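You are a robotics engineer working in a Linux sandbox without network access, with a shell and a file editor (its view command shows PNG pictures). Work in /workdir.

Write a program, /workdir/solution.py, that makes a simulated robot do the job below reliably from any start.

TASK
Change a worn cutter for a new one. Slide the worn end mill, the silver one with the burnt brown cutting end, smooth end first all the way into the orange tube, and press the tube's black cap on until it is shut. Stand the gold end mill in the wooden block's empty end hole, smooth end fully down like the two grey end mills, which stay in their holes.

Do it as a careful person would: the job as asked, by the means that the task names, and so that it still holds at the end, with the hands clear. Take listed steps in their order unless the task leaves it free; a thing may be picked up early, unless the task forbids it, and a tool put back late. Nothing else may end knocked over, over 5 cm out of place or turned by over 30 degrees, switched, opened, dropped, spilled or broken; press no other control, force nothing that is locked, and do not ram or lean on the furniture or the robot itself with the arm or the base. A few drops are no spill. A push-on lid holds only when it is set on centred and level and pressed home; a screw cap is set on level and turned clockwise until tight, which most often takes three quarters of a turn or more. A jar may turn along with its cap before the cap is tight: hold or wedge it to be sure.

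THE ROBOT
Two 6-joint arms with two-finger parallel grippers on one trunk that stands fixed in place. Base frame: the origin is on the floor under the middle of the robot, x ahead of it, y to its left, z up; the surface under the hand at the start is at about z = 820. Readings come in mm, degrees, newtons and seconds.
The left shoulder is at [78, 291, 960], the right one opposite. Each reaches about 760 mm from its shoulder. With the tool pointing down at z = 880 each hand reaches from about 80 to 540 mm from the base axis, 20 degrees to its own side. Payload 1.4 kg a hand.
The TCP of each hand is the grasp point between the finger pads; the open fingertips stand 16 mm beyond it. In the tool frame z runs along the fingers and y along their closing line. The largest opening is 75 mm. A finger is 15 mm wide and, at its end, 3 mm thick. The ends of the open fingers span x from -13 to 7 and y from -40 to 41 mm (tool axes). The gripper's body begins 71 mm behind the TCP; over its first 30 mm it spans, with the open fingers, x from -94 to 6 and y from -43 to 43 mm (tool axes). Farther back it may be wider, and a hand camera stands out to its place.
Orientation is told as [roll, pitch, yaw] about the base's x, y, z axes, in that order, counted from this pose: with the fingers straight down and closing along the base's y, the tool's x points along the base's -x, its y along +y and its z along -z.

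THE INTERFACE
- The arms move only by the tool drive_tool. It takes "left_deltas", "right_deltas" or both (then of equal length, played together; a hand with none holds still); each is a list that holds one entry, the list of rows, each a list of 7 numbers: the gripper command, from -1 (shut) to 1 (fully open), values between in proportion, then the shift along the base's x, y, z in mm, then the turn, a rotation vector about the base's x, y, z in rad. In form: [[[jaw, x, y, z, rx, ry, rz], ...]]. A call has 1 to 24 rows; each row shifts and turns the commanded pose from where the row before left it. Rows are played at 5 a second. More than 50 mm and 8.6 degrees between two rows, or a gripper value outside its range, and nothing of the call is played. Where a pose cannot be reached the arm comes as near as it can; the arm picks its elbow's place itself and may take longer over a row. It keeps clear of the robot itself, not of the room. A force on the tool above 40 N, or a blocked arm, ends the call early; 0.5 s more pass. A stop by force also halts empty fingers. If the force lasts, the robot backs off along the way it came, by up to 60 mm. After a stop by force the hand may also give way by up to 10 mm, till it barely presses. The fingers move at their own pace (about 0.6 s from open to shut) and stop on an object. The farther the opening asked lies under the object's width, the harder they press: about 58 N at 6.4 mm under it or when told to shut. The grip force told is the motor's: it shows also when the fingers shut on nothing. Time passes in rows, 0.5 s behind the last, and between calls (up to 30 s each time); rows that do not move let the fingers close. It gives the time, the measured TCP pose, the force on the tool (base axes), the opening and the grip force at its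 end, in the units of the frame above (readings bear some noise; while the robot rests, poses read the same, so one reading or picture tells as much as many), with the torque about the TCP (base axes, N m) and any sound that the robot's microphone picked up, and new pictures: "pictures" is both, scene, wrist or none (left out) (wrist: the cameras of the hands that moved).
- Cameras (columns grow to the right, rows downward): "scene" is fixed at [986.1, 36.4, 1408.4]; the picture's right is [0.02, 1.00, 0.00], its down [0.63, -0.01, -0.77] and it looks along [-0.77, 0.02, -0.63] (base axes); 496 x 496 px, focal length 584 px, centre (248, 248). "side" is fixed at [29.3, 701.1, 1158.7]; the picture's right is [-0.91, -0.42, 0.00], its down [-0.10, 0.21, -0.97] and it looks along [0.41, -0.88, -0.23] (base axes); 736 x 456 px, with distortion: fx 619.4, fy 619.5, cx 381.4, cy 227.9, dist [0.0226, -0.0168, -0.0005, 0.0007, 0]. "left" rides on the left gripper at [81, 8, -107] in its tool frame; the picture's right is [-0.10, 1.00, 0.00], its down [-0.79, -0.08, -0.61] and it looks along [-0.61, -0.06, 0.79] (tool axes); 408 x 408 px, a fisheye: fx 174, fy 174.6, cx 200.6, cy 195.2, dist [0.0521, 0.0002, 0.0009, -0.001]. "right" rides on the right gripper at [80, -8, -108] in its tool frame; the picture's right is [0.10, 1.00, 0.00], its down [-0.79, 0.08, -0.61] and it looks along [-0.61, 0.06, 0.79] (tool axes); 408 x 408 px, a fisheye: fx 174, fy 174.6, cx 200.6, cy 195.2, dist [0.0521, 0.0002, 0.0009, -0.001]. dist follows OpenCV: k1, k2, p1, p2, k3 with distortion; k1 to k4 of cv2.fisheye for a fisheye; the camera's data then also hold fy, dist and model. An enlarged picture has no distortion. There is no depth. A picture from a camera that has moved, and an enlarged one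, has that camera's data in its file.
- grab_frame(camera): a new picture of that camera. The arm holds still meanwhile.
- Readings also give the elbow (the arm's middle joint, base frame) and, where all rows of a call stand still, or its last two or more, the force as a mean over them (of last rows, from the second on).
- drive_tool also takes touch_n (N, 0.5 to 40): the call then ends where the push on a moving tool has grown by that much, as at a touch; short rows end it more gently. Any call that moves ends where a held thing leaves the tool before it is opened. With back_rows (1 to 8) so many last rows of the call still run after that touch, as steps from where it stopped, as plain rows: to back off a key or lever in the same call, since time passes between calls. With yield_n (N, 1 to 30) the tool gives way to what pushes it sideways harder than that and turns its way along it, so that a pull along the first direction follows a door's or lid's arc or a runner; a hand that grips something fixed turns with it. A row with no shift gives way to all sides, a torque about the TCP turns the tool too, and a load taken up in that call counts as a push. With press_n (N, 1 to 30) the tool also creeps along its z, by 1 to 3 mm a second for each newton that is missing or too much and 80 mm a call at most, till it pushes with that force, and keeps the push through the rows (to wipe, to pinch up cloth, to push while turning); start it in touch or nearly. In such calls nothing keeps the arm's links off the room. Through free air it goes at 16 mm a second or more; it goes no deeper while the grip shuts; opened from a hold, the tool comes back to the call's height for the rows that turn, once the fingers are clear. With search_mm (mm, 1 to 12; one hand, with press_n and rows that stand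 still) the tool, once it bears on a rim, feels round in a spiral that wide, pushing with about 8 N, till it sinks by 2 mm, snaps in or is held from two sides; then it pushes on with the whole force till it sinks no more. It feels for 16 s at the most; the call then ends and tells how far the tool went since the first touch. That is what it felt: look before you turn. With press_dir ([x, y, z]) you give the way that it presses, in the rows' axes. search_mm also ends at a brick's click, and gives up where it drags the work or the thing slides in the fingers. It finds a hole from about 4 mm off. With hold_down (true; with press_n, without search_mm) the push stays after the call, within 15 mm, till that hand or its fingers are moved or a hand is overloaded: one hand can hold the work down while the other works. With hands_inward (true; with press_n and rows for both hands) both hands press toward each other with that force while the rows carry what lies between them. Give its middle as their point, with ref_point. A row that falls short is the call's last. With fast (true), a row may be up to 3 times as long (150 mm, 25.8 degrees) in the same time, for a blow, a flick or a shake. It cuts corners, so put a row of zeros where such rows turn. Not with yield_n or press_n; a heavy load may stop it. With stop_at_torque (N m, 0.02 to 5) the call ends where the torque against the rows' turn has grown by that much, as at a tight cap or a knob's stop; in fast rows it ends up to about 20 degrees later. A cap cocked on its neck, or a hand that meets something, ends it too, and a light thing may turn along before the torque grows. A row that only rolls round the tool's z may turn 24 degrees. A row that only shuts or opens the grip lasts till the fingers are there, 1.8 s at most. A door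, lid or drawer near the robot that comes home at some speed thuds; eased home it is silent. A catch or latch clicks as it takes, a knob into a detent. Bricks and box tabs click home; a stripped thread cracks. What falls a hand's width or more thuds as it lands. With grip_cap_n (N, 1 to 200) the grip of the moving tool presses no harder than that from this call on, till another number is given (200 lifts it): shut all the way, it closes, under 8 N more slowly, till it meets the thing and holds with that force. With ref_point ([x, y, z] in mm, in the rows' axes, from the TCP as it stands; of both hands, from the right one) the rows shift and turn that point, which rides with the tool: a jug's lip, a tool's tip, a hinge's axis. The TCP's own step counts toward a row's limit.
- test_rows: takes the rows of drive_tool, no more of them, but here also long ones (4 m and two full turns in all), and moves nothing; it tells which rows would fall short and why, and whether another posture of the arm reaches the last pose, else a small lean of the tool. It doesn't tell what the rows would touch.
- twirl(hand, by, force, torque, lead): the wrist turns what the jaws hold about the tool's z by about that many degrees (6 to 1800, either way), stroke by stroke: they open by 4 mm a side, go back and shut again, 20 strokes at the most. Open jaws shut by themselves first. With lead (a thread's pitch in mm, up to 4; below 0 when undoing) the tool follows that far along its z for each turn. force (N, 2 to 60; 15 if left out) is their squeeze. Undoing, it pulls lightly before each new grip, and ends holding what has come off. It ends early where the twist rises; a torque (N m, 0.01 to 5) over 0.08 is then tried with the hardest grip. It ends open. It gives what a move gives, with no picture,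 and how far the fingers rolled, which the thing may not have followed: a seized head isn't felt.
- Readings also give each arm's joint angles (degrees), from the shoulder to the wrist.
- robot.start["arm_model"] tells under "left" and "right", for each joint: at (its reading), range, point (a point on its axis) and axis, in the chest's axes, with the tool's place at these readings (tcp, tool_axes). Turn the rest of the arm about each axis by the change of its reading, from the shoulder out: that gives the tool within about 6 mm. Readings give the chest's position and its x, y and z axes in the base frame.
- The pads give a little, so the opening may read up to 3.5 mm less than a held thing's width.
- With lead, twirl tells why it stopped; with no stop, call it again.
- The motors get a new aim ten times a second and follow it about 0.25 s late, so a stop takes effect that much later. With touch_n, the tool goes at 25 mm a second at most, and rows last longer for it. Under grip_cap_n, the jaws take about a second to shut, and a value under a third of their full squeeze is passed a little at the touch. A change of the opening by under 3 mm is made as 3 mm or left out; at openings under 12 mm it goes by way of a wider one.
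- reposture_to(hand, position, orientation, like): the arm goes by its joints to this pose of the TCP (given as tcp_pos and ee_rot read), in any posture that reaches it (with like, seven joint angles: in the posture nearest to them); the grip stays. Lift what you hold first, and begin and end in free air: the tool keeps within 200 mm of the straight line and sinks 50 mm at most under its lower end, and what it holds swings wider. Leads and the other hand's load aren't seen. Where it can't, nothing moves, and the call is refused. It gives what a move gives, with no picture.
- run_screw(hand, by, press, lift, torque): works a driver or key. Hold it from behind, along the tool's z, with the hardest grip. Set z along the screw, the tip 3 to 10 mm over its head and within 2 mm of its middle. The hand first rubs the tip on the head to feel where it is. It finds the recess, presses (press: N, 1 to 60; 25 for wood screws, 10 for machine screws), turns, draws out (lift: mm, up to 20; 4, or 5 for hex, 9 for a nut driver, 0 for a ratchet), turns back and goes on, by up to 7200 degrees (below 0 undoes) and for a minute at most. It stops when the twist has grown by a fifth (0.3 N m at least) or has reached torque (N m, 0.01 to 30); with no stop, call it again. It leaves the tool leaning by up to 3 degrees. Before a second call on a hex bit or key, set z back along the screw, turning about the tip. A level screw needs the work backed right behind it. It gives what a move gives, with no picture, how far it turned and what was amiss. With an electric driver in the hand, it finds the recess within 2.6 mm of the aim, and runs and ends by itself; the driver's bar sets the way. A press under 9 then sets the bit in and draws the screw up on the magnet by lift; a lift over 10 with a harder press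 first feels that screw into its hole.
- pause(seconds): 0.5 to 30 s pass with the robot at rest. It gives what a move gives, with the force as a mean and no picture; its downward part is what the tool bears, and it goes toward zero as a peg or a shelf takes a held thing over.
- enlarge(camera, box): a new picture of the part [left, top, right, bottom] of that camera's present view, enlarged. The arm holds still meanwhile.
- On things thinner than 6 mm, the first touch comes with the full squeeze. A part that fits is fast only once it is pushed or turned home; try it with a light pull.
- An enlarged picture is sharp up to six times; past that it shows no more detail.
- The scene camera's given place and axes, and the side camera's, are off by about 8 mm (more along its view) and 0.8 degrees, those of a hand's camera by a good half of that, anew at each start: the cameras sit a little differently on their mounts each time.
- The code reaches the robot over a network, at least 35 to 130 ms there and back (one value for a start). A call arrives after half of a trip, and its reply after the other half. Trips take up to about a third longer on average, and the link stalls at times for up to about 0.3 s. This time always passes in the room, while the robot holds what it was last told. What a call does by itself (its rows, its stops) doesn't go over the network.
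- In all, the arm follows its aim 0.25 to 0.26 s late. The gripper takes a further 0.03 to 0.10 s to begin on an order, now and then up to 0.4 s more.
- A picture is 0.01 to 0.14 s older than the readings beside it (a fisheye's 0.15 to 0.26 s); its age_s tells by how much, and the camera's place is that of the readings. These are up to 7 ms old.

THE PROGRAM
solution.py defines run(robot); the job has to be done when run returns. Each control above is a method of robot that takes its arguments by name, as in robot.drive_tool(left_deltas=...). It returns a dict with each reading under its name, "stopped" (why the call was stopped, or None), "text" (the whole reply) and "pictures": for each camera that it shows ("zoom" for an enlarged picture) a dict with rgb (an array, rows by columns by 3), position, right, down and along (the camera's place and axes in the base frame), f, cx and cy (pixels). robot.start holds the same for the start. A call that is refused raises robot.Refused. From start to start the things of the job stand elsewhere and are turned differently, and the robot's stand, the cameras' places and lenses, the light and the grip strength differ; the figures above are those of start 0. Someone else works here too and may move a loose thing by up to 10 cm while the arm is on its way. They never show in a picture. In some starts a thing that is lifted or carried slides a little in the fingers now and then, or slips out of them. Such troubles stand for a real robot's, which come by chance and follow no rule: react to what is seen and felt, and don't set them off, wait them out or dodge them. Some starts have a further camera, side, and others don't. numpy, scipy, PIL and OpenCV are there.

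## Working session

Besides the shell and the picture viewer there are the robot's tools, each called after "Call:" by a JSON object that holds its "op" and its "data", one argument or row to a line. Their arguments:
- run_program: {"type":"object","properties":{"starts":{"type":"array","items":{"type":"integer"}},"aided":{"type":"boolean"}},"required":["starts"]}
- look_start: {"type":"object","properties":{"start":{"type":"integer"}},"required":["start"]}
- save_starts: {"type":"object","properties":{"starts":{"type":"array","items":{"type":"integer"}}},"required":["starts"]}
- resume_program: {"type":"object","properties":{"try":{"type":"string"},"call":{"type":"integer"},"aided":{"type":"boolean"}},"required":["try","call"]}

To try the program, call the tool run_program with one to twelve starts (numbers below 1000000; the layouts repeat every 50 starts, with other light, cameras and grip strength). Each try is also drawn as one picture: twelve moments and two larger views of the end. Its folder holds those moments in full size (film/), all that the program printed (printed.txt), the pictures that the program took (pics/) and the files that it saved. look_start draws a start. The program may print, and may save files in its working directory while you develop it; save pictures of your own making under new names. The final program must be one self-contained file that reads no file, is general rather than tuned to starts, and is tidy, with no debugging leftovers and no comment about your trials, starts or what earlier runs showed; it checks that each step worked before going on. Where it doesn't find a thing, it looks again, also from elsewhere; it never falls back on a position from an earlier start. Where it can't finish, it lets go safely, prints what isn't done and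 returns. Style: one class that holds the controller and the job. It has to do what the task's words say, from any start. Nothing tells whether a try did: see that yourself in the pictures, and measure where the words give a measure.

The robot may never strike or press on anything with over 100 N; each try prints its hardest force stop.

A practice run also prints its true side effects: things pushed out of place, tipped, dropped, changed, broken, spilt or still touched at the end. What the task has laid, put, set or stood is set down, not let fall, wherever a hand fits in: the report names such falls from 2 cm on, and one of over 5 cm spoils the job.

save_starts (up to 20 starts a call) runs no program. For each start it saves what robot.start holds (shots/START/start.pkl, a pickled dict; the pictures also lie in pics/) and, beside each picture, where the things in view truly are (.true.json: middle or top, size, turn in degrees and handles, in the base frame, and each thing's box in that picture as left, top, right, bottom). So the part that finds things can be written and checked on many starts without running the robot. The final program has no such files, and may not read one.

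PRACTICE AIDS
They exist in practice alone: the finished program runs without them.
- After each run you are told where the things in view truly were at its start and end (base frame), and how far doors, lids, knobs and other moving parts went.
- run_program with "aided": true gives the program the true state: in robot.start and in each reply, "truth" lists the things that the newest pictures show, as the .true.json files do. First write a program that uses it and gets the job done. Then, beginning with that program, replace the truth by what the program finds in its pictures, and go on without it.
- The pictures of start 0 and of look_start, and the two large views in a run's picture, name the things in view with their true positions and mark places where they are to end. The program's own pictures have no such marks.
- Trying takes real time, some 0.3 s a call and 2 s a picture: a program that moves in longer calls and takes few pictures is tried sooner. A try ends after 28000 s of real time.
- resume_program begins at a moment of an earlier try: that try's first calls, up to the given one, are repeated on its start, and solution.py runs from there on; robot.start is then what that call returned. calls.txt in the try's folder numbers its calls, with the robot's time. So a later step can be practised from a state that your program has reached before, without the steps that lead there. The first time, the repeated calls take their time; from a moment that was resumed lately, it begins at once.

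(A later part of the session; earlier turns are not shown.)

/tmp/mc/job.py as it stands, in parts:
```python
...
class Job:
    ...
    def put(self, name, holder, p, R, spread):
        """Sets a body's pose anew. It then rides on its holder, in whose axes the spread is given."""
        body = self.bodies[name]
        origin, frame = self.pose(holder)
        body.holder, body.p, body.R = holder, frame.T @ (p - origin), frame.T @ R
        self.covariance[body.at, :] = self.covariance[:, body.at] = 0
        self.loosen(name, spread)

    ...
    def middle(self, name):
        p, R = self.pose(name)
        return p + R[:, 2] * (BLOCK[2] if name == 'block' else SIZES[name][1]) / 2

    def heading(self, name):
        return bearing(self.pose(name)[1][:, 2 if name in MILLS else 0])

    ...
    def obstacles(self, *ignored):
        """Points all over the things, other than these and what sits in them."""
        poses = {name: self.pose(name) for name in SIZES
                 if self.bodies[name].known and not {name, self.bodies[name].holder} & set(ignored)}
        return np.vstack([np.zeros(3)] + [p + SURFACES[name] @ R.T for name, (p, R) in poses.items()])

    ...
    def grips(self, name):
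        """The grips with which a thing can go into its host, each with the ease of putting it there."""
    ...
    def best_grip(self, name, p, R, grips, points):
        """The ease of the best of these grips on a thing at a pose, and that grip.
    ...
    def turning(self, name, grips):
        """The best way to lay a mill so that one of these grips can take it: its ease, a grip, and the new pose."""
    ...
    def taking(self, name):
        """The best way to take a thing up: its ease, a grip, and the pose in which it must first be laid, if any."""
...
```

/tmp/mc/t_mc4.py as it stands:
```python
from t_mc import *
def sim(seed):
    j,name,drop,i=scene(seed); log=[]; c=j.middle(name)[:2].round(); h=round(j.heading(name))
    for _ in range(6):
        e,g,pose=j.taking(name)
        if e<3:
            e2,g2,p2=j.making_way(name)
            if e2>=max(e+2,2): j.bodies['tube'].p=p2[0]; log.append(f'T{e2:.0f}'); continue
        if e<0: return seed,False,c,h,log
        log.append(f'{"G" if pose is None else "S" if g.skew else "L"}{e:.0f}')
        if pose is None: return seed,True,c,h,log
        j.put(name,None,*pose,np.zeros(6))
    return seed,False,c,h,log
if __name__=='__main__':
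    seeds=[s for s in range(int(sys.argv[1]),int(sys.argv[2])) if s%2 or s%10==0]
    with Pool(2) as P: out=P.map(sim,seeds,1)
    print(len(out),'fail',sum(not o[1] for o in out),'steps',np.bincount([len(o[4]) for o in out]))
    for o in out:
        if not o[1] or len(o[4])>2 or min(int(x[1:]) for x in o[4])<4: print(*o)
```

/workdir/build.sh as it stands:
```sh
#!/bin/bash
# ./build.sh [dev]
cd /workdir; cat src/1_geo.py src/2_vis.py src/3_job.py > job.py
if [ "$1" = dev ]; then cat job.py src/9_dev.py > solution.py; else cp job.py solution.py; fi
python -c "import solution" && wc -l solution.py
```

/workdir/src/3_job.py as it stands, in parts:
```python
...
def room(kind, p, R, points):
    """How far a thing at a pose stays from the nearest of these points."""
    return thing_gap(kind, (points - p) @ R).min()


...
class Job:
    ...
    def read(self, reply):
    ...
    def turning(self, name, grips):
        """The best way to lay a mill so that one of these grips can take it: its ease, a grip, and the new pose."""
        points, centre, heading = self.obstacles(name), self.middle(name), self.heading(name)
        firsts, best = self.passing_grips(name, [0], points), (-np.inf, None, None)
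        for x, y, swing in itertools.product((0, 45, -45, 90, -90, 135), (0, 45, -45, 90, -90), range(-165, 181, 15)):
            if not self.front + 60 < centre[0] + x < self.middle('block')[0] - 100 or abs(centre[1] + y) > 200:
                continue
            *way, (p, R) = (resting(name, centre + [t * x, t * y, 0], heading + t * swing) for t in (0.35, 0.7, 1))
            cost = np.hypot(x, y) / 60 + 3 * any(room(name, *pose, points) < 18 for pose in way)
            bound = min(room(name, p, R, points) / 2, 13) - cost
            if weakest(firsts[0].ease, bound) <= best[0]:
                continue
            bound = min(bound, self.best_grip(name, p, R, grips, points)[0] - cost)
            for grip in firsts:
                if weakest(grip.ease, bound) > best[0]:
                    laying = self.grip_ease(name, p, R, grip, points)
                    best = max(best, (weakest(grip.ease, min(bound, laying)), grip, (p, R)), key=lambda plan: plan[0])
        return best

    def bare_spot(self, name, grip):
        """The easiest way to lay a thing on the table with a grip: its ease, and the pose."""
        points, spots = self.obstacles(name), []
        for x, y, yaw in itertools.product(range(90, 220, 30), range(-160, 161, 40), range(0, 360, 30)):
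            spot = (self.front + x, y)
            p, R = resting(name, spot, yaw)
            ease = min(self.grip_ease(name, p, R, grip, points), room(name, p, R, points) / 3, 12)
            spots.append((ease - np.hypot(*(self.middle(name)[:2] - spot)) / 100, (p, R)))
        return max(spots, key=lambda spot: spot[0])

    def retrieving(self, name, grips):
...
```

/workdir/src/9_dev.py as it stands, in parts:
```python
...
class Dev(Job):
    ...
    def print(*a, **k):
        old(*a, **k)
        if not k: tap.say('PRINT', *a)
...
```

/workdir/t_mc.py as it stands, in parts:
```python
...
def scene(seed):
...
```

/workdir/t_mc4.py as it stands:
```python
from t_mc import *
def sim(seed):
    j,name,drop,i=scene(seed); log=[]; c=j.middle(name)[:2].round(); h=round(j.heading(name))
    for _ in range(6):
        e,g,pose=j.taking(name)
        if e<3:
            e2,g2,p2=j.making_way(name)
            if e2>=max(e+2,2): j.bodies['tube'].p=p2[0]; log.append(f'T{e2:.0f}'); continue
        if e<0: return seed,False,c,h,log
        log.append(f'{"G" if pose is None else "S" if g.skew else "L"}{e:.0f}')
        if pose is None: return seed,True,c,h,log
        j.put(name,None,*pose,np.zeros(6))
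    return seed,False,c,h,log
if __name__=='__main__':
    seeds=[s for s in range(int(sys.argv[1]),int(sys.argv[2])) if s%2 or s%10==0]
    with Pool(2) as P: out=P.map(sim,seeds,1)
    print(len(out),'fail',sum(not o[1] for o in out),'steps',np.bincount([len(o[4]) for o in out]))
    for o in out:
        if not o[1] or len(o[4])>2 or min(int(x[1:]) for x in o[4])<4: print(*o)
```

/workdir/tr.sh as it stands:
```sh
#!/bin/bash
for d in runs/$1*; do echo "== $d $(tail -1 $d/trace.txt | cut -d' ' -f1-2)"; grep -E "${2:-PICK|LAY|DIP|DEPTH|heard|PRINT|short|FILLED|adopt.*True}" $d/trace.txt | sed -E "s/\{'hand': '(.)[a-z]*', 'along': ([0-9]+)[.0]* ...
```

Call:
{"op": "run_program", "data": {
  "starts": [31,81,106,113,120,123,125,102,109,117,122,127]
}}

```text
start 31: the program ran to its end; ended at 626 s after 336 calls; force stops 0; side effects: none; picture: runs/039_start31/film.png
truly, at the start (base frame, mm): worn 12 mm end mill middle [344.0, 50.0, 826.0], turned -90.0 degrees; tube top [439.0, -96.0, 824.0], turned 13.0 degrees; end mill tube middle [439.0, -96.0, 866.0], turned 13.0 degrees; 12 mm end mill middle [458.0, 100.0, 826.0], turned -90.0 degrees; fourth block hole top [620.0, 13.0, 828.0], turned -90.0 degrees; tube cap middle [360.0, -40.0, 829.0], turned -90.0 degrees; tool holder middle [362.0, 453.0, 1087.0], turned -90.0 degrees; 12 mm end mill middle [620.0, 127.0, 869.0], turned -90.0 degrees; tool holder middle [449.0, 461.0, 1082.0], turned -90.0 degrees; collet nut middle [620.0, 270.0, 927.0], turned -90.0 degrees; 12 mm end mill middle [620.0, 51.0, 869.0], turned -50.0 degrees; end mill block middle [620.0, 70.0, 838.0], turned -90.0 degrees; collet chuck middle [620.0, 270.0, 882.0], turned -90.0 degrees; tool holder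 middle [554.0, 467.0, 1090.0], turned -90.0 degrees; collet middle [626.0, -190.0, 844.0], turned -90.0 degrees; collet middle [626.0, -242.0, 844.0], turned -90.0 degrees
truly, at the end (base frame, mm): worn 12 mm end mill middle [438.0, -98.0, 865.0], turned 13.0 degrees; tube top [438.0, -97.0, 824.0], turned 14.0 degrees; end mill tube middle [438.0, -97.0, 866.0], turned 14.0 degrees; 12 mm end mill middle [621.0, 13.0, 869.0], turned 154.0 degrees; fourth block hole top [620.0, 13.0, 828.0], turned -90.0 degrees; tool holder middle [362.0, 453.0, 1087.0], turned -90.0 degrees; tool holder middle [449.0, 461.0, 1082.0], turned -90.0 degrees; tool holder middle [554.0, 467.0, 1090.0], turned -90.0 degrees; tube cap middle [438.0, -97.0, 906.0], turned -93.0 degrees
truly, parts that move: bench scale tare button slides from 0 (shut) to 2 (open) mm: -0 at the start, -0 to -0 on the way, -0 at the end; main switch turns from 0 (shut) to 90 (open) degrees: 90 at the start, 90 to 90 on the way, 90 at the end
Setback: the fingers have lost the gold.
Done.

start 81: the program ran to its end; ended at 426 s after 262 calls; force stops 0; side effects: none; picture: runs/039_start81/film.png
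truly, at the start (base frame, mm): worn 12 mm end mill middle [344.0, 50.0, 826.0], turned -90.0 degrees; tube top [439.0, -96.0, 824.0], turned 13.0 degrees; end mill tube middle [439.0, -96.0, 866.0], turned 13.0 degrees; 12 mm end mill middle [459.0, 100.0, 826.0], turned -90.0 degrees; fourth block hole top [620.0, 13.0, 828.0], turned -90.0 degrees; tube cap middle [360.0, -40.0, 829.0], turned -90.0 degrees; tool holder middle [362.0, 453.0, 1087.0], turned -90.0 degrees; 12 mm end mill middle [620.0, 127.0, 869.0], turned -90.0 degrees; tool holder middle [449.0, 461.0, 1082.0], turned -90.0 degrees; collet nut middle [620.0, 270.0, 927.0], turned -90.0 degrees; 12 mm end mill middle [620.0, 51.0, 869.0], turned -50.0 degrees; collet middle [626.0, -190.0, 844.0], turned -90.0 degrees; end mill block middle [620.0, 70.0, 838.0], turned -90.0 degrees; collet chuck middle [620.0, 270.0, 882.0], turned -90.0 degrees; collet middle [626.0, -242.0, 844.0], turned -90.0 degrees; collet middle [626.0, -294.0, 844.0], turned -90.0 degrees
truly, at the end (base frame, mm): worn 12 mm end mill middle [438.0, -98.0, 865.0], turned 106.0 degrees; tube top [439.0, -96.0, 824.0], turned 13.0 degrees; end mill tube middle [439.0, -96.0, 866.0], turned 13.0 degrees; 12 mm end mill middle [621.0, 14.0, 869.0], turned 154.0 degrees; fourth block hole top [620.0, 13.0, 828.0], turned -90.0 degrees; tool holder middle [362.0, 453.0, 1087.0], turned -90.0 degrees; tool holder middle [449.0, 461.0, 1082.0], turned -90.0 degrees; tool holder middle [554.0, 467.0, 1090.0], turned -90.0 degrees; tube cap middle [439.0, -96.0, 906.0], turned -91.0 degrees
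truly, parts that move: bench scale tare button slides from 0 (shut) to 2 (open) mm: -0 at the start, -0 to -0 on the way, -0 at the end; measure button slides from 0 (shut) to 4 (open) mm: -0 at the start, -0 to -0 on the way, -0 at the end; runout button slides from 0 (shut) to 4 (open) mm: -0 at the start, -0 to -0 on the way, -0 at the end; main switch turns from 0 (shut) to 90 (open) degrees: 90 at the start, 90 to 90 on the way, 90 at the end
Setback: the fingers have lost the worn.
Done.

start 106: the program ran to its end; ended at 419 s after 258 calls; force stops 0; side effects: none; picture: runs/039_start106/film.png
truly, at the start (base frame, mm): worn 12 mm end mill middle [444.0, 50.0, 826.0], turned -90.0 degrees; tube top [520.0, -34.0, 824.0], turned 55.0 degrees; end mill tube middle [520.0, -34.0, 866.0], turned 55.0 degrees; 12 mm end mill middle [559.0, 100.0, 826.0], turned -90.0 degrees; fourth block hole top [720.0, 13.0, 828.0], turned -90.0 degrees; tool holder middle [462.0, 453.0, 1087.0], turned -90.0 degrees; tube cap middle [460.0, -40.0, 829.0], turned -90.0 degrees; tool holder middle [549.0, 461.0, 1082.0], turned -90.0 degrees; tool holder middle [654.0, 467.0, 1090.0], turned -90.0 degrees
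truly, at the end (base frame, mm): worn 12 mm end mill middle [517.0, -33.0, 865.0], turned 65.0 degrees; tube top [519.0, -35.0, 824.0], turned 55.0 degrees; end mill tube middle [519.0, -35.0, 866.0], turned 55.0 degrees; 12 mm end mill middle [721.0, 13.0, 869.0], turned 39.0 degrees; fourth block hole top [720.0, 13.0, 828.0], turned -90.0 degrees; tool holder middle [462.0, 453.0, 1087.0], turned -90.0 degrees; tool holder middle [549.0, 461.0, 1082.0], turned -90.0 degrees
truly, parts that move: bench scale tare button slides from 0 (shut) to 2 (open) mm: -0 at the start, -0 to -0 on the way, -0 at the end
Done.

start 113: the program ran to its end; ended at 512 s after 291 calls; force stops 0; side effects: none; picture: runs/039_start113/film.png
truly, at the start (base frame, mm): worn 12 mm end mill middle [394.0, 50.0, 826.0], turned -90.0 degrees; tube top [419.0, 8.0, 824.0], turned 25.0 degrees; end mill tube middle [419.0, 8.0, 866.0], turned 25.0 degrees; 12 mm end mill middle [509.0, 100.0, 826.0], turned -90.0 degrees; fourth block hole top [670.0, 13.0, 828.0], turned -90.0 degrees; tube cap middle [410.0, -40.0, 829.0], turned -90.0 degrees; tool holder middle [412.0, 453.0, 1087.0], turned -90.0 degrees; tool holder middle [499.0, 461.0, 1082.0], turned -90.0 degrees; collet nut middle [670.0, 270.0, 927.0], turned -90.0 degrees; 12 mm end mill middle [670.0, 127.0, 869.0], turned -90.0 degrees; collet chuck middle [670.0, 270.0, 882.0], turned -90.0 degrees; 12 mm end mill middle [670.0, 51.0, 869.0], turned -50.0 degrees; end mill block middle [670.0, 70.0, 838.0], turned -90.0 degrees; tool holder middle [604.0, 467.0, 1090.0], turned -90.0 degrees
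truly, at the end (base frame, mm): worn 12 mm end mill middle [416.0, 5.0, 865.0], turned 145.0 degrees; tube top [417.0, 6.0, 824.0], turned 24.0 degrees; end mill tube middle [417.0, 6.0, 866.0], turned 24.0 degrees; 12 mm end mill middle [671.0, 14.0, 869.0], turned -51.0 degrees; fourth block hole top [670.0, 13.0, 828.0], turned -90.0 degrees; tool holder middle [412.0, 453.0, 1087.0], turned -90.0 degrees; tool holder middle [499.0, 461.0, 1082.0], turned -90.0 degrees; tool holder middle [604.0, 467.0, 1090.0], turned -90.0 degrees
truly, parts that move: bench scale tare button slides from 0 (shut) to 2 (open) mm: -0 at the start, -0 to -0 on the way, -0 at the end
Done.

start 120: the program ran to its end; ended at 535 s after 292 calls; force stops 0; side effects: none; picture: runs/039_start120/film.png
truly, at the start (base frame, mm): worn 12 mm end mill middle [394.0, 100.0, 826.0], turned -90.0 degrees; tube top [400.0, 63.0, 824.0], turned -32.0 degrees; end mill tube middle [400.0, 63.0, 866.0], turned -32.0 degrees; 12 mm end mill middle [509.0, 150.0, 826.0], turned -90.0 degrees; fourth block hole top [670.0, 63.0, 828.0], turned -90.0 degrees; tube cap middle [410.0, 10.0, 829.0], turned -90.0 degrees; tool holder middle [412.0, 503.0, 1087.0], turned -90.0 degrees; 12 mm end mill middle [670.0, 177.0, 869.0], turned -90.0 degrees; 12 mm end mill middle [670.0, 101.0, 869.0], turned -50.0 degrees; tool holder middle [499.0, 511.0, 1082.0], turned -90.0 degrees; end mill block middle [670.0, 120.0, 838.0], turned -90.0 degrees; collet nut middle [670.0, 320.0, 927.0], turned -90.0 degrees; collet chuck middle [670.0, 320.0, 882.0], turned -90.0 degrees
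truly, at the end (base frame, mm): worn 12 mm end mill middle [398.0, 61.0, 865.0], turned 71.0 degrees; tube top [399.0, 63.0, 824.0], turned -33.0 degrees; end mill tube middle [399.0, 63.0, 866.0], turned -33.0 degrees; 12 mm end mill middle [671.0, 63.0, 869.0], turned 73.0 degrees; fourth block hole top [670.0, 63.0, 828.0], turned -90.0 degrees; tool holder middle [499.0, 511.0, 1082.0], turned -90.0 degrees; tube cap middle [399.0, 63.0, 906.0], turned -118.0 degrees; tool holder middle [604.0, 517.0, 1090.0], turned -90.0 degrees
truly, parts that move: bench scale tare button slides from 0 (shut) to 2 (open) mm: -0 at the start, -0 to -0 on the way, -0 at the end
Done.

start 123: the program ran to its end; ended at 478 s after 280 calls; force stops 0; side effects: none; picture: runs/039_start123/film.png
truly, at the start (base frame, mm): worn 12 mm end mill middle [394.0, 50.0, 826.0], turned -90.0 degrees; tube top [402.0, 10.0, 824.0], turned 169.0 degrees; end mill tube middle [402.0, 10.0, 866.0], turned 169.0 degrees; 12 mm end mill middle [508.0, 100.0, 826.0], turned -90.0 degrees; fourth block hole top [670.0, 13.0, 828.0], turned -90.0 degrees; tube cap middle [410.0, -40.0, 829.0], turned -90.0 degrees; tool holder middle [412.0, 453.0, 1087.0], turned -90.0 degrees; tool holder middle [499.0, 461.0, 1082.0], turned -90.0 degrees; collet nut middle [670.0, 270.0, 927.0], turned -90.0 degrees; 12 mm end mill middle [670.0, 127.0, 869.0], turned -90.0 degrees; 12 mm end mill middle [670.0, 51.0, 869.0], turned -50.0 degrees; collet chuck middle [670.0, 270.0, 882.0], turned -90.0 degrees; end mill block middle [670.0, 70.0, 838.0], turned -90.0 degrees; tool holder middle [604.0, 467.0, 1090.0], turned -90.0 degrees
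truly, at the end (base frame, mm): worn 12 mm end mill middle [400.0, 7.0, 865.0], turned 147.0 degrees; tube top [400.0, 9.0, 824.0], turned 169.0 degrees; end mill tube middle [400.0, 9.0, 866.0], turned 169.0 degrees; 12 mm end mill middle [670.0, 14.0, 869.0], turned 99.0 degrees; fourth block hole top [670.0, 13.0, 828.0], turned -90.0 degrees; tool holder middle [412.0, 453.0, 1087.0], turned -90.0 degrees; tool holder middle [499.0, 461.0, 1082.0], turned -90.0 degrees; tool holder middle [604.0, 467.0, 1090.0], turned -90.0 degrees
truly, parts that move: bench scale tare button slides from 0 (shut) to 2 (open) mm: -0 at the start, -0 to -0 on the way, -0 at the end
Setback: the fingers have lost the gold.
Done.

start 125: the program ran to its end; ended at 533 s after 294 calls; force stops 0; side effects: none; picture: runs/039_start125/film.png
truly, at the start (base frame, mm): worn 12 mm end mill middle [394.0, 100.0, 826.0], turned -90.0 degrees; tube top [380.0, 66.0, 824.0], turned -86.0 degrees; end mill tube middle [380.0, 66.0, 866.0], turned -86.0 degrees; 12 mm end mill middle [508.0, 150.0, 826.0], turned -90.0 degrees; fourth block hole top [670.0, 63.0, 828.0], turned -90.0 degrees; tube cap middle [410.0, 10.0, 829.0], turned -90.0 degrees; tool holder middle [412.0, 503.0, 1087.0], turned -90.0 degrees; tool holder middle [499.0, 511.0, 1082.0], turned -90.0 degrees; 12 mm end mill middle [670.0, 177.0, 869.0], turned -90.0 degrees; collet nut middle [670.0, 320.0, 927.0], turned -90.0 degrees; 12 mm end mill middle [670.0, 101.0, 869.0], turned -50.0 degrees; end mill block middle [670.0, 120.0, 838.0], turned -90.0 degrees; collet chuck middle [670.0, 320.0, 882.0], turned -90.0 degrees
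truly, at the end (base frame, mm): worn 12 mm end mill middle [378.0, 66.0, 865.0], turned 68.0 degrees; tube top [379.0, 64.0, 824.0], turned -86.0 degrees; end mill tube middle [379.0, 64.0, 866.0], turned -86.0 degrees; 12 mm end mill middle [671.0, 63.0, 869.0], turned 104.0 degrees; fourth block hole top [670.0, 63.0, 828.0], turned -90.0 degrees; tool holder middle [412.0, 503.0, 1087.0], turned -90.0 degrees; tool holder middle [499.0, 511.0, 1082.0], turned -90.0 degrees; tube cap middle [379.0, 64.0, 906.0], turned -147.0 degrees
truly, parts that move: bench scale tare button slides from 0 (shut) to 2 (open) mm: -0 at the start, -0 to -0 on the way, -0 at the end
Done.

start 102: the program ran to its end; ended at 534 s after 296 calls; force stops 0; side effects: none; picture: runs/039_start102/film.png
truly, at the start (base frame, mm): worn 12 mm end mill middle [444.0, 100.0, 826.0], turned -90.0 degrees; tube top [499.0, -51.0, 824.0], turned -172.0 degrees; end mill tube middle [499.0, -51.0, 866.0], turned -172.0 degrees; 12 mm end mill middle [559.0, 150.0, 826.0], turned -90.0 degrees; fourth block hole top [720.0, 63.0, 828.0], turned -90.0 degrees; tool holder middle [462.0, 503.0, 1087.0], turned -90.0 degrees; tube cap middle [460.0, 10.0, 829.0], turned -90.0 degrees; tool holder middle [549.0, 511.0, 1082.0], turned -90.0 degrees; tool holder middle [654.0, 517.0, 1090.0], turned -90.0 degrees
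truly, at the end (base frame, mm): worn 12 mm end mill middle [497.0, -51.0, 865.0], turned -49.0 degrees; tube top [498.0, -51.0, 824.0], turned -173.0 degrees; end mill tube middle [498.0, -51.0, 866.0], turned -173.0 degrees; 12 mm end mill middle [719.0, 64.0, 869.0], turned 106.0 degrees; fourth block hole top [719.0, 63.0, 828.0], turned -90.0 degrees; tool holder middle [462.0, 503.0, 1087.0], turned -90.0 degrees; tool holder middle [549.0, 511.0, 1082.0], turned -90.0 degrees
truly, parts that move: bench scale tare button slides from 0 (shut) to 2 (open) mm: -0 at the start, -0 to -0 on the way, -0 at the end; measure button slides from 0 (shut) to 4 (open) mm: -0 at the start, -0 to -0 on the way, -0 at the end
Setback: the fingers have lost the worn.
Done.

start 109: the program ran to its end; ended at 683 s after 355 calls; force stops 0; side effects: none; picture: runs/039_start109/film.png
truly, at the start (base frame, mm): worn 12 mm end mill middle [394.0, 50.0, 826.0], turned -90.0 degrees; tube top [549.0, 25.0, 824.0], turned 135.0 degrees; end mill tube middle [549.0, 25.0, 866.0], turned 135.0 degrees; 12 mm end mill middle [509.0, 100.0, 826.0], turned -90.0 degrees; fourth block hole top [670.0, 13.0, 828.0], turned -90.0 degrees; tube cap middle [410.0, -40.0, 829.0], turned -90.0 degrees; tool holder middle [412.0, 453.0, 1087.0], turned -90.0 degrees; tool holder middle [499.0, 461.0, 1082.0], turned -90.0 degrees; 12 mm end mill middle [670.0, 127.0, 869.0], turned -90.0 degrees; collet nut middle [670.0, 270.0, 927.0], turned -90.0 degrees; 12 mm end mill middle [670.0, 51.0, 869.0], turned -50.0 degrees; collet chuck middle [670.0, 270.0, 882.0], turned -90.0 degrees; end mill block middle [670.0, 70.0, 838.0], turned -90.0 degrees;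 tool holder middle [604.0, 467.0, 1090.0], turned -90.0 degrees
truly, at the end (base frame, mm): worn 12 mm end mill middle [546.0, 26.0, 865.0], turned -69.0 degrees; tube top [546.0, 27.0, 824.0], turned 135.0 degrees; end mill tube middle [546.0, 27.0, 866.0], turned 135.0 degrees; 12 mm end mill middle [671.0, 14.0, 869.0], turned 121.0 degrees; fourth block hole top [670.0, 13.0, 828.0], turned -90.0 degrees; tool holder middle [412.0, 453.0, 1087.0], turned -90.0 degrees; tool holder middle [499.0, 461.0, 1082.0], turned -90.0 degrees; tool holder middle [604.0, 467.0, 1090.0], turned -90.0 degrees
truly, parts that move: bench scale tare button slides from 0 (shut) to 2 (open) mm: -0 at the start, -0 to -0 on the way, -0 at the end; measure button slides from 0 (shut) to 4 (open) mm: -0 at the start, -0 to -0 on the way, -0 at the end; runout button slides from 0 (shut) to 4 (open) mm: -0 at the start, -0 to -0 on the way, -0 at the end
Setback: the fingers have lost the worn.
Done.

start 117: the program ran to its end; ended at 468 s after 269 calls; force stops 0; side effects: none; picture: runs/039_start117/film.png
truly, at the start (base frame, mm): worn 12 mm end mill middle [344.0, 50.0, 826.0], turned -90.0 degrees; tube top [467.0, 48.0, 824.0], turned -165.0 degrees; end mill tube middle [467.0, 48.0, 866.0], turned -165.0 degrees; 12 mm end mill middle [459.0, 100.0, 826.0], turned -90.0 degrees; fourth block hole top [620.0, 13.0, 828.0], turned -90.0 degrees; tube cap middle [360.0, -40.0, 829.0], turned -90.0 degrees; tool holder middle [362.0, 453.0, 1087.0], turned -90.0 degrees; tool holder middle [449.0, 461.0, 1082.0], turned -90.0 degrees; collet nut middle [620.0, 270.0, 927.0], turned -90.0 degrees; 12 mm end mill middle [620.0, 127.0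, 869.0], turned -90.0 degrees; collet chuck middle [620.0, 270.0, 882.0], turned -90.0 degrees; 12 mm end mill middle [620.0, 51.0, 869.0], turned -50.0 degrees; end mill block middle [620.0, 70.0, 838.0], turned -90.0 degrees; tool holder middle [554.0, 467.0, 1090.0], turned -90.0 degrees; collet middle [626.0, -190.0, 844.0], turned -90.0 degrees; collet middle [626.0, -242.0, 844.0], turned -90.0 degrees
truly, at the end (base frame, mm): worn 12 mm end mill middle [467.0, 47.0, 865.0], turned 144.0 degrees; tube top [467.0, 48.0, 824.0], turned -165.0 degrees; end mill tube middle [467.0, 48.0, 866.0], turned -165.0 degrees; 12 mm end mill middle [620.0, 12.0, 869.0], turned 124.0 degrees; fourth block hole top [620.0, 13.0, 828.0], turned -90.0 degrees; tool holder middle [362.0, 453.0, 1087.0], turned -90.0 degrees; tool holder middle [449.0, 461.0, 1082.0], turned -90.0 degrees; tool holder middle [554.0, 467.0, 1090.0], turned -90.0 degrees
truly, parts that move: bench scale tare button slides from 0 (shut) to 2 (open) mm: -0 at the start, -0 to -0 on the way, -0 at the end; measure button slides from 0 (shut) to 4 (open) mm: -0 at the start, -0 to -0 on the way, -0 at the end; main switch turns from 0 (shut) to 90 (open) degrees: 90 at the start, 90 to 90 on the way, 90 at the end; clamp switch turns from 0 (shut) to 90 (open) degrees: 0 at the start, 0 to 0 on the way, 0 at the end
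Done.

start 122: the program ran to its end; ended at 600 s after 315 calls; force stops 0; side effects: none; picture: runs/039_start122/film.png
truly, at the start (base frame, mm): worn 12 mm end mill middle [444.0, 50.0, 826.0], turned -90.0 degrees; tube top [545.0, 29.0, 824.0], turned 62.0 degrees; end mill tube middle [545.0, 29.0, 866.0], turned 62.0 degrees; 12 mm end mill middle [559.0, 100.0, 826.0], turned -90.0 degrees; fourth block hole top [720.0, 13.0, 828.0], turned -90.0 degrees; tube cap middle [460.0, -40.0, 829.0], turned -90.0 degrees; tool holder middle [462.0, 453.0, 1087.0], turned -90.0 degrees
truly, at the end (base frame, mm): worn 12 mm end mill middle [542.0, 28.0, 865.0], turned -8.0 degrees; tube top [544.0, 29.0, 824.0], turned 61.0 degrees; end mill tube middle [544.0, 29.0, 866.0], turned 61.0 degrees; 12 mm end mill middle [720.0, 14.0, 869.0], turned -11.0 degrees; fourth block hole top [719.0, 13.0, 828.0], turned -90.0 degrees; tool holder middle [462.0, 453.0, 1087.0], turned -90.0 degrees
truly, parts that move: bench scale tare button slides from 0 (shut) to 2 (open) mm: -0 at the start, -0 to -0 on the way, -0 at the end
Setback: the fingers have lost the gold.
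Done.

start 127: the program ran to its end; ended at 469 s after 277 calls; force stops 0; side effects: none; picture: runs/039_start127/film.png
truly, at the start (base frame, mm): worn 12 mm end mill middle [344.0, 50.0, 826.0], turned -90.0 degrees; tube top [416.0, -130.0, 824.0], turned -109.0 degrees; end mill tube middle [416.0, -130.0, 866.0], turned -109.0 degrees; 12 mm end mill middle [459.0, 100.0, 826.0], turned -90.0 degrees; fourth block hole top [620.0, 13.0, 828.0], turned -90.0 degrees; tube cap middle [360.0, -40.0, 829.0], turned -90.0 degrees; 12 mm end mill middle [620.0, 51.0, 869.0], turned -50.0 degrees; 12 mm end mill middle [620.0, 127.0, 869.0], turned -90.0 degrees; tool holder middle [362.0, 453.0, 1087.0], turned -90.0 degrees; end mill block middle [620.0, 70.0, 838.0], turned -90.0 degrees; collet middle [626.0, -190.0, 844.0], turned -90.0 degrees; collet nut middle [620.0, 270.0, 927.0], turned -90.0 degrees; collet middle [626.0, -242.0, 844.0], turned -90.0 degrees; tool holder middle [449.0, 461.0, 1082.0], turned -90.0 degrees; collet chuck middle [620.0, 270.0, 882.0], turned -90.0 degrees; collet middle [626.0, -294.0, 844.0], turned -90.0 degrees
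truly, at the end (base frame, mm): worn 12 mm end mill middle [415.0, -132.0, 865.0], turned -49.0 degrees; tube top [416.0, -130.0, 824.0], turned -109.0 degrees; end mill tube middle [416.0, -130.0, 866.0], turned -109.0 degrees; 12 mm end mill middle [620.0, 13.0, 869.0], turned 155.0 degrees; fourth block hole top [620.0, 13.0, 828.0], turned -90.0 degrees; tool holder middle [362.0, 453.0, 1087.0], turned -90.0 degrees; tool holder middle [449.0, 461.0, 1082.0], turned -90.0 degrees; tube cap middle [416.0, -130.0, 906.0], turned -140.0 degrees; tool holder middle [554.0, 467.0, 1090.0], turned -90.0 degrees
truly, parts that move: bench scale tare button slides from 0 (shut) to 2 (open) mm: -0 at the start, -0 to -0 on the way, -0 at the end; measure button slides from 0 (shut) to 4 (open) mm: -0 at the start, -0 to -0 on the way, -0 at the end; main switch turns from 0 (shut) to 90 (open) degrees: 90 at the start, 90 to 90 on the way, 90 at the end
Done.
```

```bash
cd /workdir; cat /tmp/mc/out.txt | cut -c1-150 | head -50; for n in 31 81 123 102 109 122; do ./tr.sh 039_start$n "PICK|LAY|heard|PRINT|adopt.*True" 30; done
```

```text
420 fail 5 steps [  1  30 358  22   5   0   4]
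51 True [558.  96.] 80 ['S9', 'L8', 'G8']
91 True [617. -24.] 105 ['S5', 'L6', 'G7']
101 True [562.  71.] -162 ['T8', 'L8', 'G11']
135 True [493.  25.] -5 ['T8', 'L8', 'G12']
175 False [629. 136.] 16 ['S8', 'L8', 'L8', 'L8', 'L8', 'L8']
199 True [640. 142.] 48 ['S8', 'L5', 'L8', 'G7']
217 True [612.  64.] -171 ['S4', 'L6', 'G5']
251 True [585. 281.] 134 ['S8', 'L9', 'G8']
261 True [516.  -0.] 164 ['T8', 'L8', 'G11']
275 True [599. -27.] 161 ['T7', 'S7', 'L8', 'G8']
279 True [562. 176.] 64 ['L10', 'L7', 'G8']
299 True [565. 110.] -101 ['S12', 'L8', 'G8']
323 False [633.  80.] -93 []
327 True [530.  33.] 51 ['S9', 'L5', 'G5']
451 False [583.  85.] -83 ['S8', 'L8', 'L8', 'L8', 'L8', 'L8']
455 True [637. 221.] 1 ['L8', 'L5', 'L8', 'G7']
459 True [535. 103.] 103 ['L6', 'L9', 'G9']
469 True [475. 247.] 166 ['L11', 'L8', 'G9']
475 True [640. 159.] -28 ['L8', 'L5', 'L8', 'G7']
539 False [361.  96.] -13 ['L11', 'L12', 'L12', 'L12', 'L12', 'L12']
547 True [600.  98.] 172 ['S11', 'L8', 'G8']
563 True [633. -14.] -108 ['S5', 'L8', 'G8']
567 True [494. 215.] -139 ['L11', 'L8', 'G8']
570 True [442.  52.] 45 ['L5', 'L9', 'G13']
591 True [481. 197.] -25 ['L12', 'L7', 'G8']
599 True [544.  -6.] -54 ['L5', 'L7', 'G7']
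623 False [586.  92.] 65 ['S7', 'S8', 'L8', 'L8', 'L8', 'L8']
635 True [517.  90.] -164 ['S11', 'L9', 'G8']
639 True [575. 225.] -89 ['S8', 'L8', 'G7']
641 True [563.   6.] -170 ['T7', 'L7', 'G7']
690 True [364. 241.] 96 ['L9', 'L10', 'G13']
697 True [606.  55.] -170 ['T7', 'S7', 'L7', 'G7']
== runs/039_start31 [336 626s]
[37] PICK worn l 42 180 12 0 e15.2;[48] LAY [472.1 -20. 826. ] 149;[56] PICK worn r 80 0 -30 0 e15.2;[68] PICK worn r 80 0 -30 0 e15.2;[71] adopt right worn True [437.7 0.1 826. ] -> [447.5 -48. 826. ] 152;[72] PICK worn l 72 180 34 0 e10.2;[86] LAY [476.3 -77.5 826. ] 134;[94] PICK worn r 80 0 -25 0 e15.1;[146] PICK cap r 0 30 20 0 e14.7;[221] ['heard: snap'];[230] PICK gold l 42 180 22 0 e15.2;[242] PRINT Setback: the fingers have lost the gold.;[249] adopt scene gold True [465.2 92.2 826. ] -> [466.1 94.5 826. ] 179;[250] PICK gold l 42 180 22 0 e15.2;[261] LAY [505.9 81.3 826. ] 163;[269] PICK gold r 75 0 -25 0 e13.0;[336] PRINT Done.;
== runs/039_start81 [262 426s]
[37] PICK worn l 42 180 12 0 e15.2;[48] LAY [471.3 -20.2 826. ] 149;[49] PRINT Setback: the fingers have lost the worn.;[55] adopt scene worn True [411.2 11.9 826. ] -> [377.7 33.6 826. ] 172;[56] PICK worn r 80 0 -30 0 e15.2;[117] PICK cap r 0 30 20 0 e14.7;[174] ['heard: snap'];[183] PICK gold l 42 180 22 0 e15.2;[195] LAY [499.9 24.5 826. ] 149;[203] PICK gold r 75 0 -20 0 e13.1;[262] PRINT Done.;
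== runs/039_start123 [280 478s]
[37] PICK worn r 72 180 46 0 e5.8;[48] LAY [491.9 2.6 826. ] -89;[63] PICK worn r 80 0 -30 0 e15.2;[114] PICK cap r 0 75 36 0 e12.9;[166] ['heard: snap'];[175] PICK gold l 42 180 22 0 e15.1;[187] LAY [517.4 62.6 826. ] 90;[196] PICK gold l 75 0 -20 0 e8.2;[207] PRINT Setback: the fingers have lost the gold.;[214] adopt scene gold True [521.3 102.8 826. ] -> [518. 104.7 826. ] 91;[215] PICK gold l 75 0 -20 0 e8.2;[280] PRINT Done.;
== runs/039_start102 [296 534s]
[35] PICK worn l 42 180 34 0 e15.2;[44] adopt scene worn True [446.7 99.7 826. ] -> [443.4 40.2 826. ] 194;[45] PICK worn l 78 180 34 0 e10.4;[55] LAY [530.4 -1.7 826. ] 87;[61] PRINT Setback: the fingers have lost the worn.;[67] adopt scene worn True [532. 38.2 826. ] -> [533.9 33.4 826. ] 93;[68] PICK worn l 80 0 -20 0 e15.2;[118] PICK cap r 0 -15 36 0 e12.6;[177] ['heard: snap'];[186] PICK gold l 42 180 34 0 e15.2;[199] LAY [592.2 172.3 826. ] -136;[210] PICK gold l 75 0 -20 0 e8.1;[296] PRINT Done.;
== runs/039_start109 [355 683s]
[37] PICK worn l 42 180 34 0 e15.2;[48] LAY [525.3 -16.8 826. ] 150;[58] PICK worn r 80 0 -30 0 e15.2;[76] ['heard: thud', 'stopped in row 7 (right hand): the held thing left the tool; the commanded pose is now t;[76] PRINT Setback: the fingers have lost the worn.;[82] adopt scene worn True [492.2 2.9 826. ] -> [462.7 5.5 826. ] 158;[83] PICK worn r 80 0 -30 0 e15.2;[93] adopt scene worn True [460.7 5.8 826. ] -> [495.5 -77.2 826. ] 150;[94] PICK worn r 42 180 34 0 e14.6;[106] LAY [489.2 -38.4 826. ] -86;[116] PICK worn r 80 0 -30 0 e15.2;[174] PICK cap l 0 -45 36 0 e11.6;[238] ['heard: snap'];[247] PICK gold l 42 180 34 0 e14.3;[260] LAY [512.6 86.9 826. ] 165;[268] PICK gold r 75 0 -20 0 e12.4;[355] PRINT Done.;
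== runs/039_start122 [315 600s]
[40] PICK worn l 42 180 34 0 e15.2;[49] adopt scene worn True [443.8 49.5 826. ] -> [465.2 -12.5 826. ] 193;[50] PICK worn r 12 180 34 0 e8.0;[66] LAY [553.6 -60.4 826. ] -91;[80] PICK worn r 80 0 -30 0 e14.9;[131] PICK cap l 0 -30 36 0 e11.5;[189] ['heard: snap'];[198] PICK gold l 78 180 34 0 e8.2;[210] LAY [559.6 66.8 826. ] 91;[220] PICK gold l 75 0 -20 0 e5.7;[231] PRINT Setback: the fingers have lost the gold.;[238] adopt scene gold True [561.3 111.2 826. ] -> [558.1 110.8 826. ] 90;[239] PICK gold l 75 0 -20 0 e5.7;[315] PRINT Done.;
```

```bash
cd /workdir && export OMP_NUM_THREADS=1 && cat > t_z.py <<'E'
from t_mc import *
for seed in map(int,sys.argv[1:]):
    j,name,drop,i=scene(seed); print('seed',seed,name,'layout',i,'front',round(j.front),'tube',j.middle('tube')[:2].round(),'block',j.middle('block')[:2].round())
    for _ in range(4):
        G=j.grips(name); d=j.best_grip(name,*j.pose(name),G,j.obstacles(name))[0]; T=j.turning(name,G)
        e,g,pose=j.taking(name)
        print('  at',j.middle(name)[:2].round(),round(j.heading(name)),f'direct {d:.1f} turning {T[0]:.1f} chosen {e:.1f}',g and tuple(g)[:6], 'gripmax',round(max(x.ease for x in G),1))
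        if pose is None: break
        j.put(name,None,*pose,np.zeros(6))
E
python t_z.py 175 451 539 623 323
```

```text
seed 175 gold layout 22 front 402 tube [545.  29.] block [720.  70.]
  at [629. 136.] 16 direct -57.0 turning -36.5 chosen 8.2 ('left', 42, 0, 34, 38.5, -25) gripmax 8.2
  at [612. 120.] 0 direct -57.1 turning -3.2 chosen 8.2 ('left', 42, 0, 34, 26.0, 0) gripmax 8.2
  at [612. 120.] 0 direct -57.1 turning -3.2 chosen 8.2 ('left', 42, 0, 34, 26.0, 0) gripmax 8.2
  at [612. 120.] 0 direct -57.1 turning -3.2 chosen 8.2 ('left', 42, 0, 34, 26.0, 0) gripmax 8.2
seed 451 gold layout 22 front 402 tube [545.  29.] block [720.  70.]
  at [583.  85.] -83 direct -57.6 turning 3.5 chosen 8.2 ('left', 12, 0, 34, 38.5, 25) gripmax 8.2
  at [612.  80.] -60 direct -57.4 turning -1.4 chosen 8.2 ('left', 5, 0, 34, 26.0, 0) gripmax 8.2
  at [612.  80.] -60 direct -57.4 turning -1.4 chosen 8.2 ('left', 5, 0, 34, 26.0, 0) gripmax 8.2
  at [612.  80.] -60 direct -57.4 turning -1.4 chosen 8.2 ('left', 5, 0, 34, 26.0, 0) gripmax 8.2
seed 539 gold layout 7 front 352 tube [501.   8.] block [670.  70.]
  at [361.  96.] -13 direct -56.7 turning 3.8 chosen 11.1 ('left', 42, 0, 12, 26.0, 0) gripmax 12.3
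  at [442. 120.] 0 direct -56.5 turning 3.0 chosen 12.0 ('left', 42, 0, 34, 26.0, 0) gripmax 12.3
  at [442. 120.] 0 direct -56.5 turning 3.0 chosen 12.0 ('left', 42, 0, 34, 26.0, 0) gripmax 12.3
  at [442. 120.] 0 direct -56.5 turning 3.0 chosen 12.0 ('left', 42, 0, 34, 26.0, 0) gripmax 12.3
seed 623 gold layout 22 front 402 tube [545.  29.] block [720.  70.]
  at [586.  92.] 65 direct -57.0 turning -6.2 chosen 7.4 ('left', 78, 0, 34, 48.5, -45) gripmax 8.2
  at [582. 120.] 0 direct -57.1 turning 2.5 chosen 8.2 ('left', 42, 0, 34, 38.5, -25) gripmax 8.2
  at [582. 120.] -30 direct -57.2 turning 3.2 chosen 8.2 ('left', 42, 0, 34, 26.0, 0) gripmax 8.2
  at [582. 120.] -30 direct -57.2 turning 3.2 chosen 8.2 ('left', 42, 0, 34, 26.0, 0) gripmax 8.2
seed 323 gold layout 24 front 352 tube [480. -97.] block [670.  70.]
  at [633.  80.] -93 direct -57.3 turning -45.1 chosen -3.3 ('left', 5, 0, 46, 48.5, 45) gripmax 12.3
  at [562.  80.] 0 direct -56.4 turning 7.1 chosen 7.1 ('left', 27, 0, 22, 26.0, 0) gripmax 12.3
  at [518. 125.] 75 direct 7.6 turning 9.8 chosen 7.6 ('left', 75.0, 0, -20, 28, 0) gripmax 12.3
```

```bash
cd /workdir && export OMP_NUM_THREADS=1 && python - <<'E'
s=open('src/3_job.py').read()
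def rep(a,b):
    global s
    assert s.count(a)==1,(a,s.count(a)); s=s.replace(a,b)
rep("""            cost = np.hypot(x, y) / 60 + 3 * any(room(name, *pose, points) < 18 for pose in way)
            bound = min(room(name, p, R, points) / 2, 13) - cost
""","""            worth = 1 if all(room(name, *pose, points) > 18 for pose in way) else 0.72
            bound = worth * min(room(name, p, R, points) / 2, 13) - np.hypot(x, y) / 60
""")
rep("""            bound = min(bound, self.best_grip(name, p, R, grips, points)[0] - cost)
""","""            bound = min(bound, worth * self.best_grip(name, p, R, grips, points)[0] - np.hypot(x, y) / 60)
""")
rep('''        """The best way to lay a mill so that one of these grips can take it: its ease, a grip, and the new pose."""
''','''        """The best way to lay a mill so that one of these grips can take it: its ease, a grip, and the new pose.

        A short and clear way is preferred, along which the mill can be carried low."""
''')
rep('''        """The easiest way to lay a thing on the table with a grip: its ease, and the pose."""
''','''        """The easiest way to lay a thing on the table with a grip: its ease, and the pose.

        A place in the midst of the bench is preferred, with a mill's cutting end toward the robot."""
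''')
rep("""            spots.append((ease - np.hypot(*(self.middle(name)[:2] - spot)) / 100, (p, R)))
        return max(spots, key=lambda spot: spot[0])
""","""            cost = np.hypot(*(self.middle(name)[:2] - spot)) / 100 + abs(x - 130) / 30 + 3 * max(R[0, 2], 0)
            spots.append((ease - cost, ease, (p, R)))
        return max(spots, key=lambda spot: spot[0])[1:]
""")
open('src/3_job.py','w').write(s)
E
./build.sh dev; python t_z.py 175 451 539 623; timeout 560 python t_mc4.py 0 500
```

```text
1755 solution.py
seed 175 gold layout 22 front 402 tube [545.  29.] block [720.  70.]
  at [629. 136.] 16 direct -57.0 turning -34.5 chosen 8.2 ('left', 42, 0, 34, 38.5, -25) gripmax 8.2
  at [522. 120.] -90 direct -57.7 turning 4.2 chosen 4.2 ('left', 57, 180, -20, 26.0, 0) gripmax 8.2
  at [478. 120.] -135 direct 3.8 turning 6.5 chosen 6.5 ('left', 42, 180, 34, 26.0, 0) gripmax 8.2
  at [522. 120.] 90 direct 5.8 turning 7.1 chosen 5.8 ('left', 75.0, 0, -20, 28, 0) gripmax 8.2
seed 451 gold layout 22 front 402 tube [545.  29.] block [720.  70.]
  at [583.  85.] -83 direct -57.6 turning 3.5 chosen 8.2 ('left', 12, 0, 34, 38.5, 25) gripmax 8.2
  at [522. 120.] -90 direct -57.7 turning 4.2 chosen 4.2 ('left', 57, 180, -20, 26.0, 0) gripmax 8.2
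  at [478. 120.] -135 direct 3.8 turning 6.5 chosen 6.5 ('left', 42, 180, 34, 26.0, 0) gripmax 8.2
  at [522. 120.] 90 direct 5.8 turning 7.1 chosen 5.8 ('left', 75.0, 0, -20, 28, 0) gripmax 8.2
seed 539 gold layout 7 front 352 tube [501.   8.] block [670.  70.]
  at [361.  96.] -13 direct -56.7 turning 3.8 chosen 12.0 ('left', 42, 0, 12, 26.0, 0) gripmax 12.3
  at [472. 160.] -90 direct -52.4 turning 0.2 chosen 12.0 ('left', 42, 0, 34, 26.0, 0) gripmax 12.3
  at [472. 160.] -90 direct -52.4 turning 0.2 chosen 12.0 ('left', 42, 0, 34, 26.0, 0) gripmax 12.3
  at [472. 160.] -90 direct -52.4 turning 0.2 chosen 12.0 ('left', 42, 0, 34, 26.0, 0) gripmax 12.3
seed 623 gold layout 22 front 402 tube [545.  29.] block [720.  70.]
  at [586.  92.] 65 direct -57.0 turning -6.2 chosen 7.4 ('left', 78, 0, 34, 48.5, -45) gripmax 8.2
  at [522. 160.] -90 direct -57.7 turning 5.4 chosen 5.4 ('left', 57, 0, 12, 26.0, 0) gripmax 8.2
  at [522. 115.] -135 direct 5.0 turning 6.6 chosen 5.0 ('left', 75.0, 0, -20, 28, 0) gripmax 8.2
300 fail 1 steps [  1  22 260  14   3]
51 True [558.  96.] 80 ['S9', 'L8', 'G8']
91 True [617. -24.] 105 ['S5', 'L7', 'G7']
101 True [562.  71.] -162 ['T8', 'L8', 'G11']
135 True [493.  25.] -5 ['T8', 'L8', 'G9']
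175 True [629. 136.] 16 ['S8', 'L4', 'L6', 'G6']
199 True [640. 142.] 48 ['S8', 'L8', 'G7']
217 True [612.  64.] -171 ['S4', 'L7', 'G6']
251 True [585. 281.] 134 ['S8', 'L8', 'G7']
261 True [516.  -0.] 164 ['T8', 'L8', 'G11']
275 True [599. -27.] 161 ['T7', 'S7', 'L9', 'G8']
299 True [565. 110.] -101 ['S12', 'L8', 'G8']
323 False [633.  80.] -93 []
327 True [530.  33.] 51 ['S9', 'L5', 'G5']
451 True [583.  85.] -83 ['S8', 'L4', 'L6', 'G6']
455 True [637. 221.] 1 ['L8', 'L8', 'G7']
459 True [535. 103.] 103 ['L6', 'L9', 'G9']
469 True [475. 247.] 166 ['L12', 'L11', 'G11']
475 True [640. 159.] -28 ['L8', 'L8', 'G7']
```

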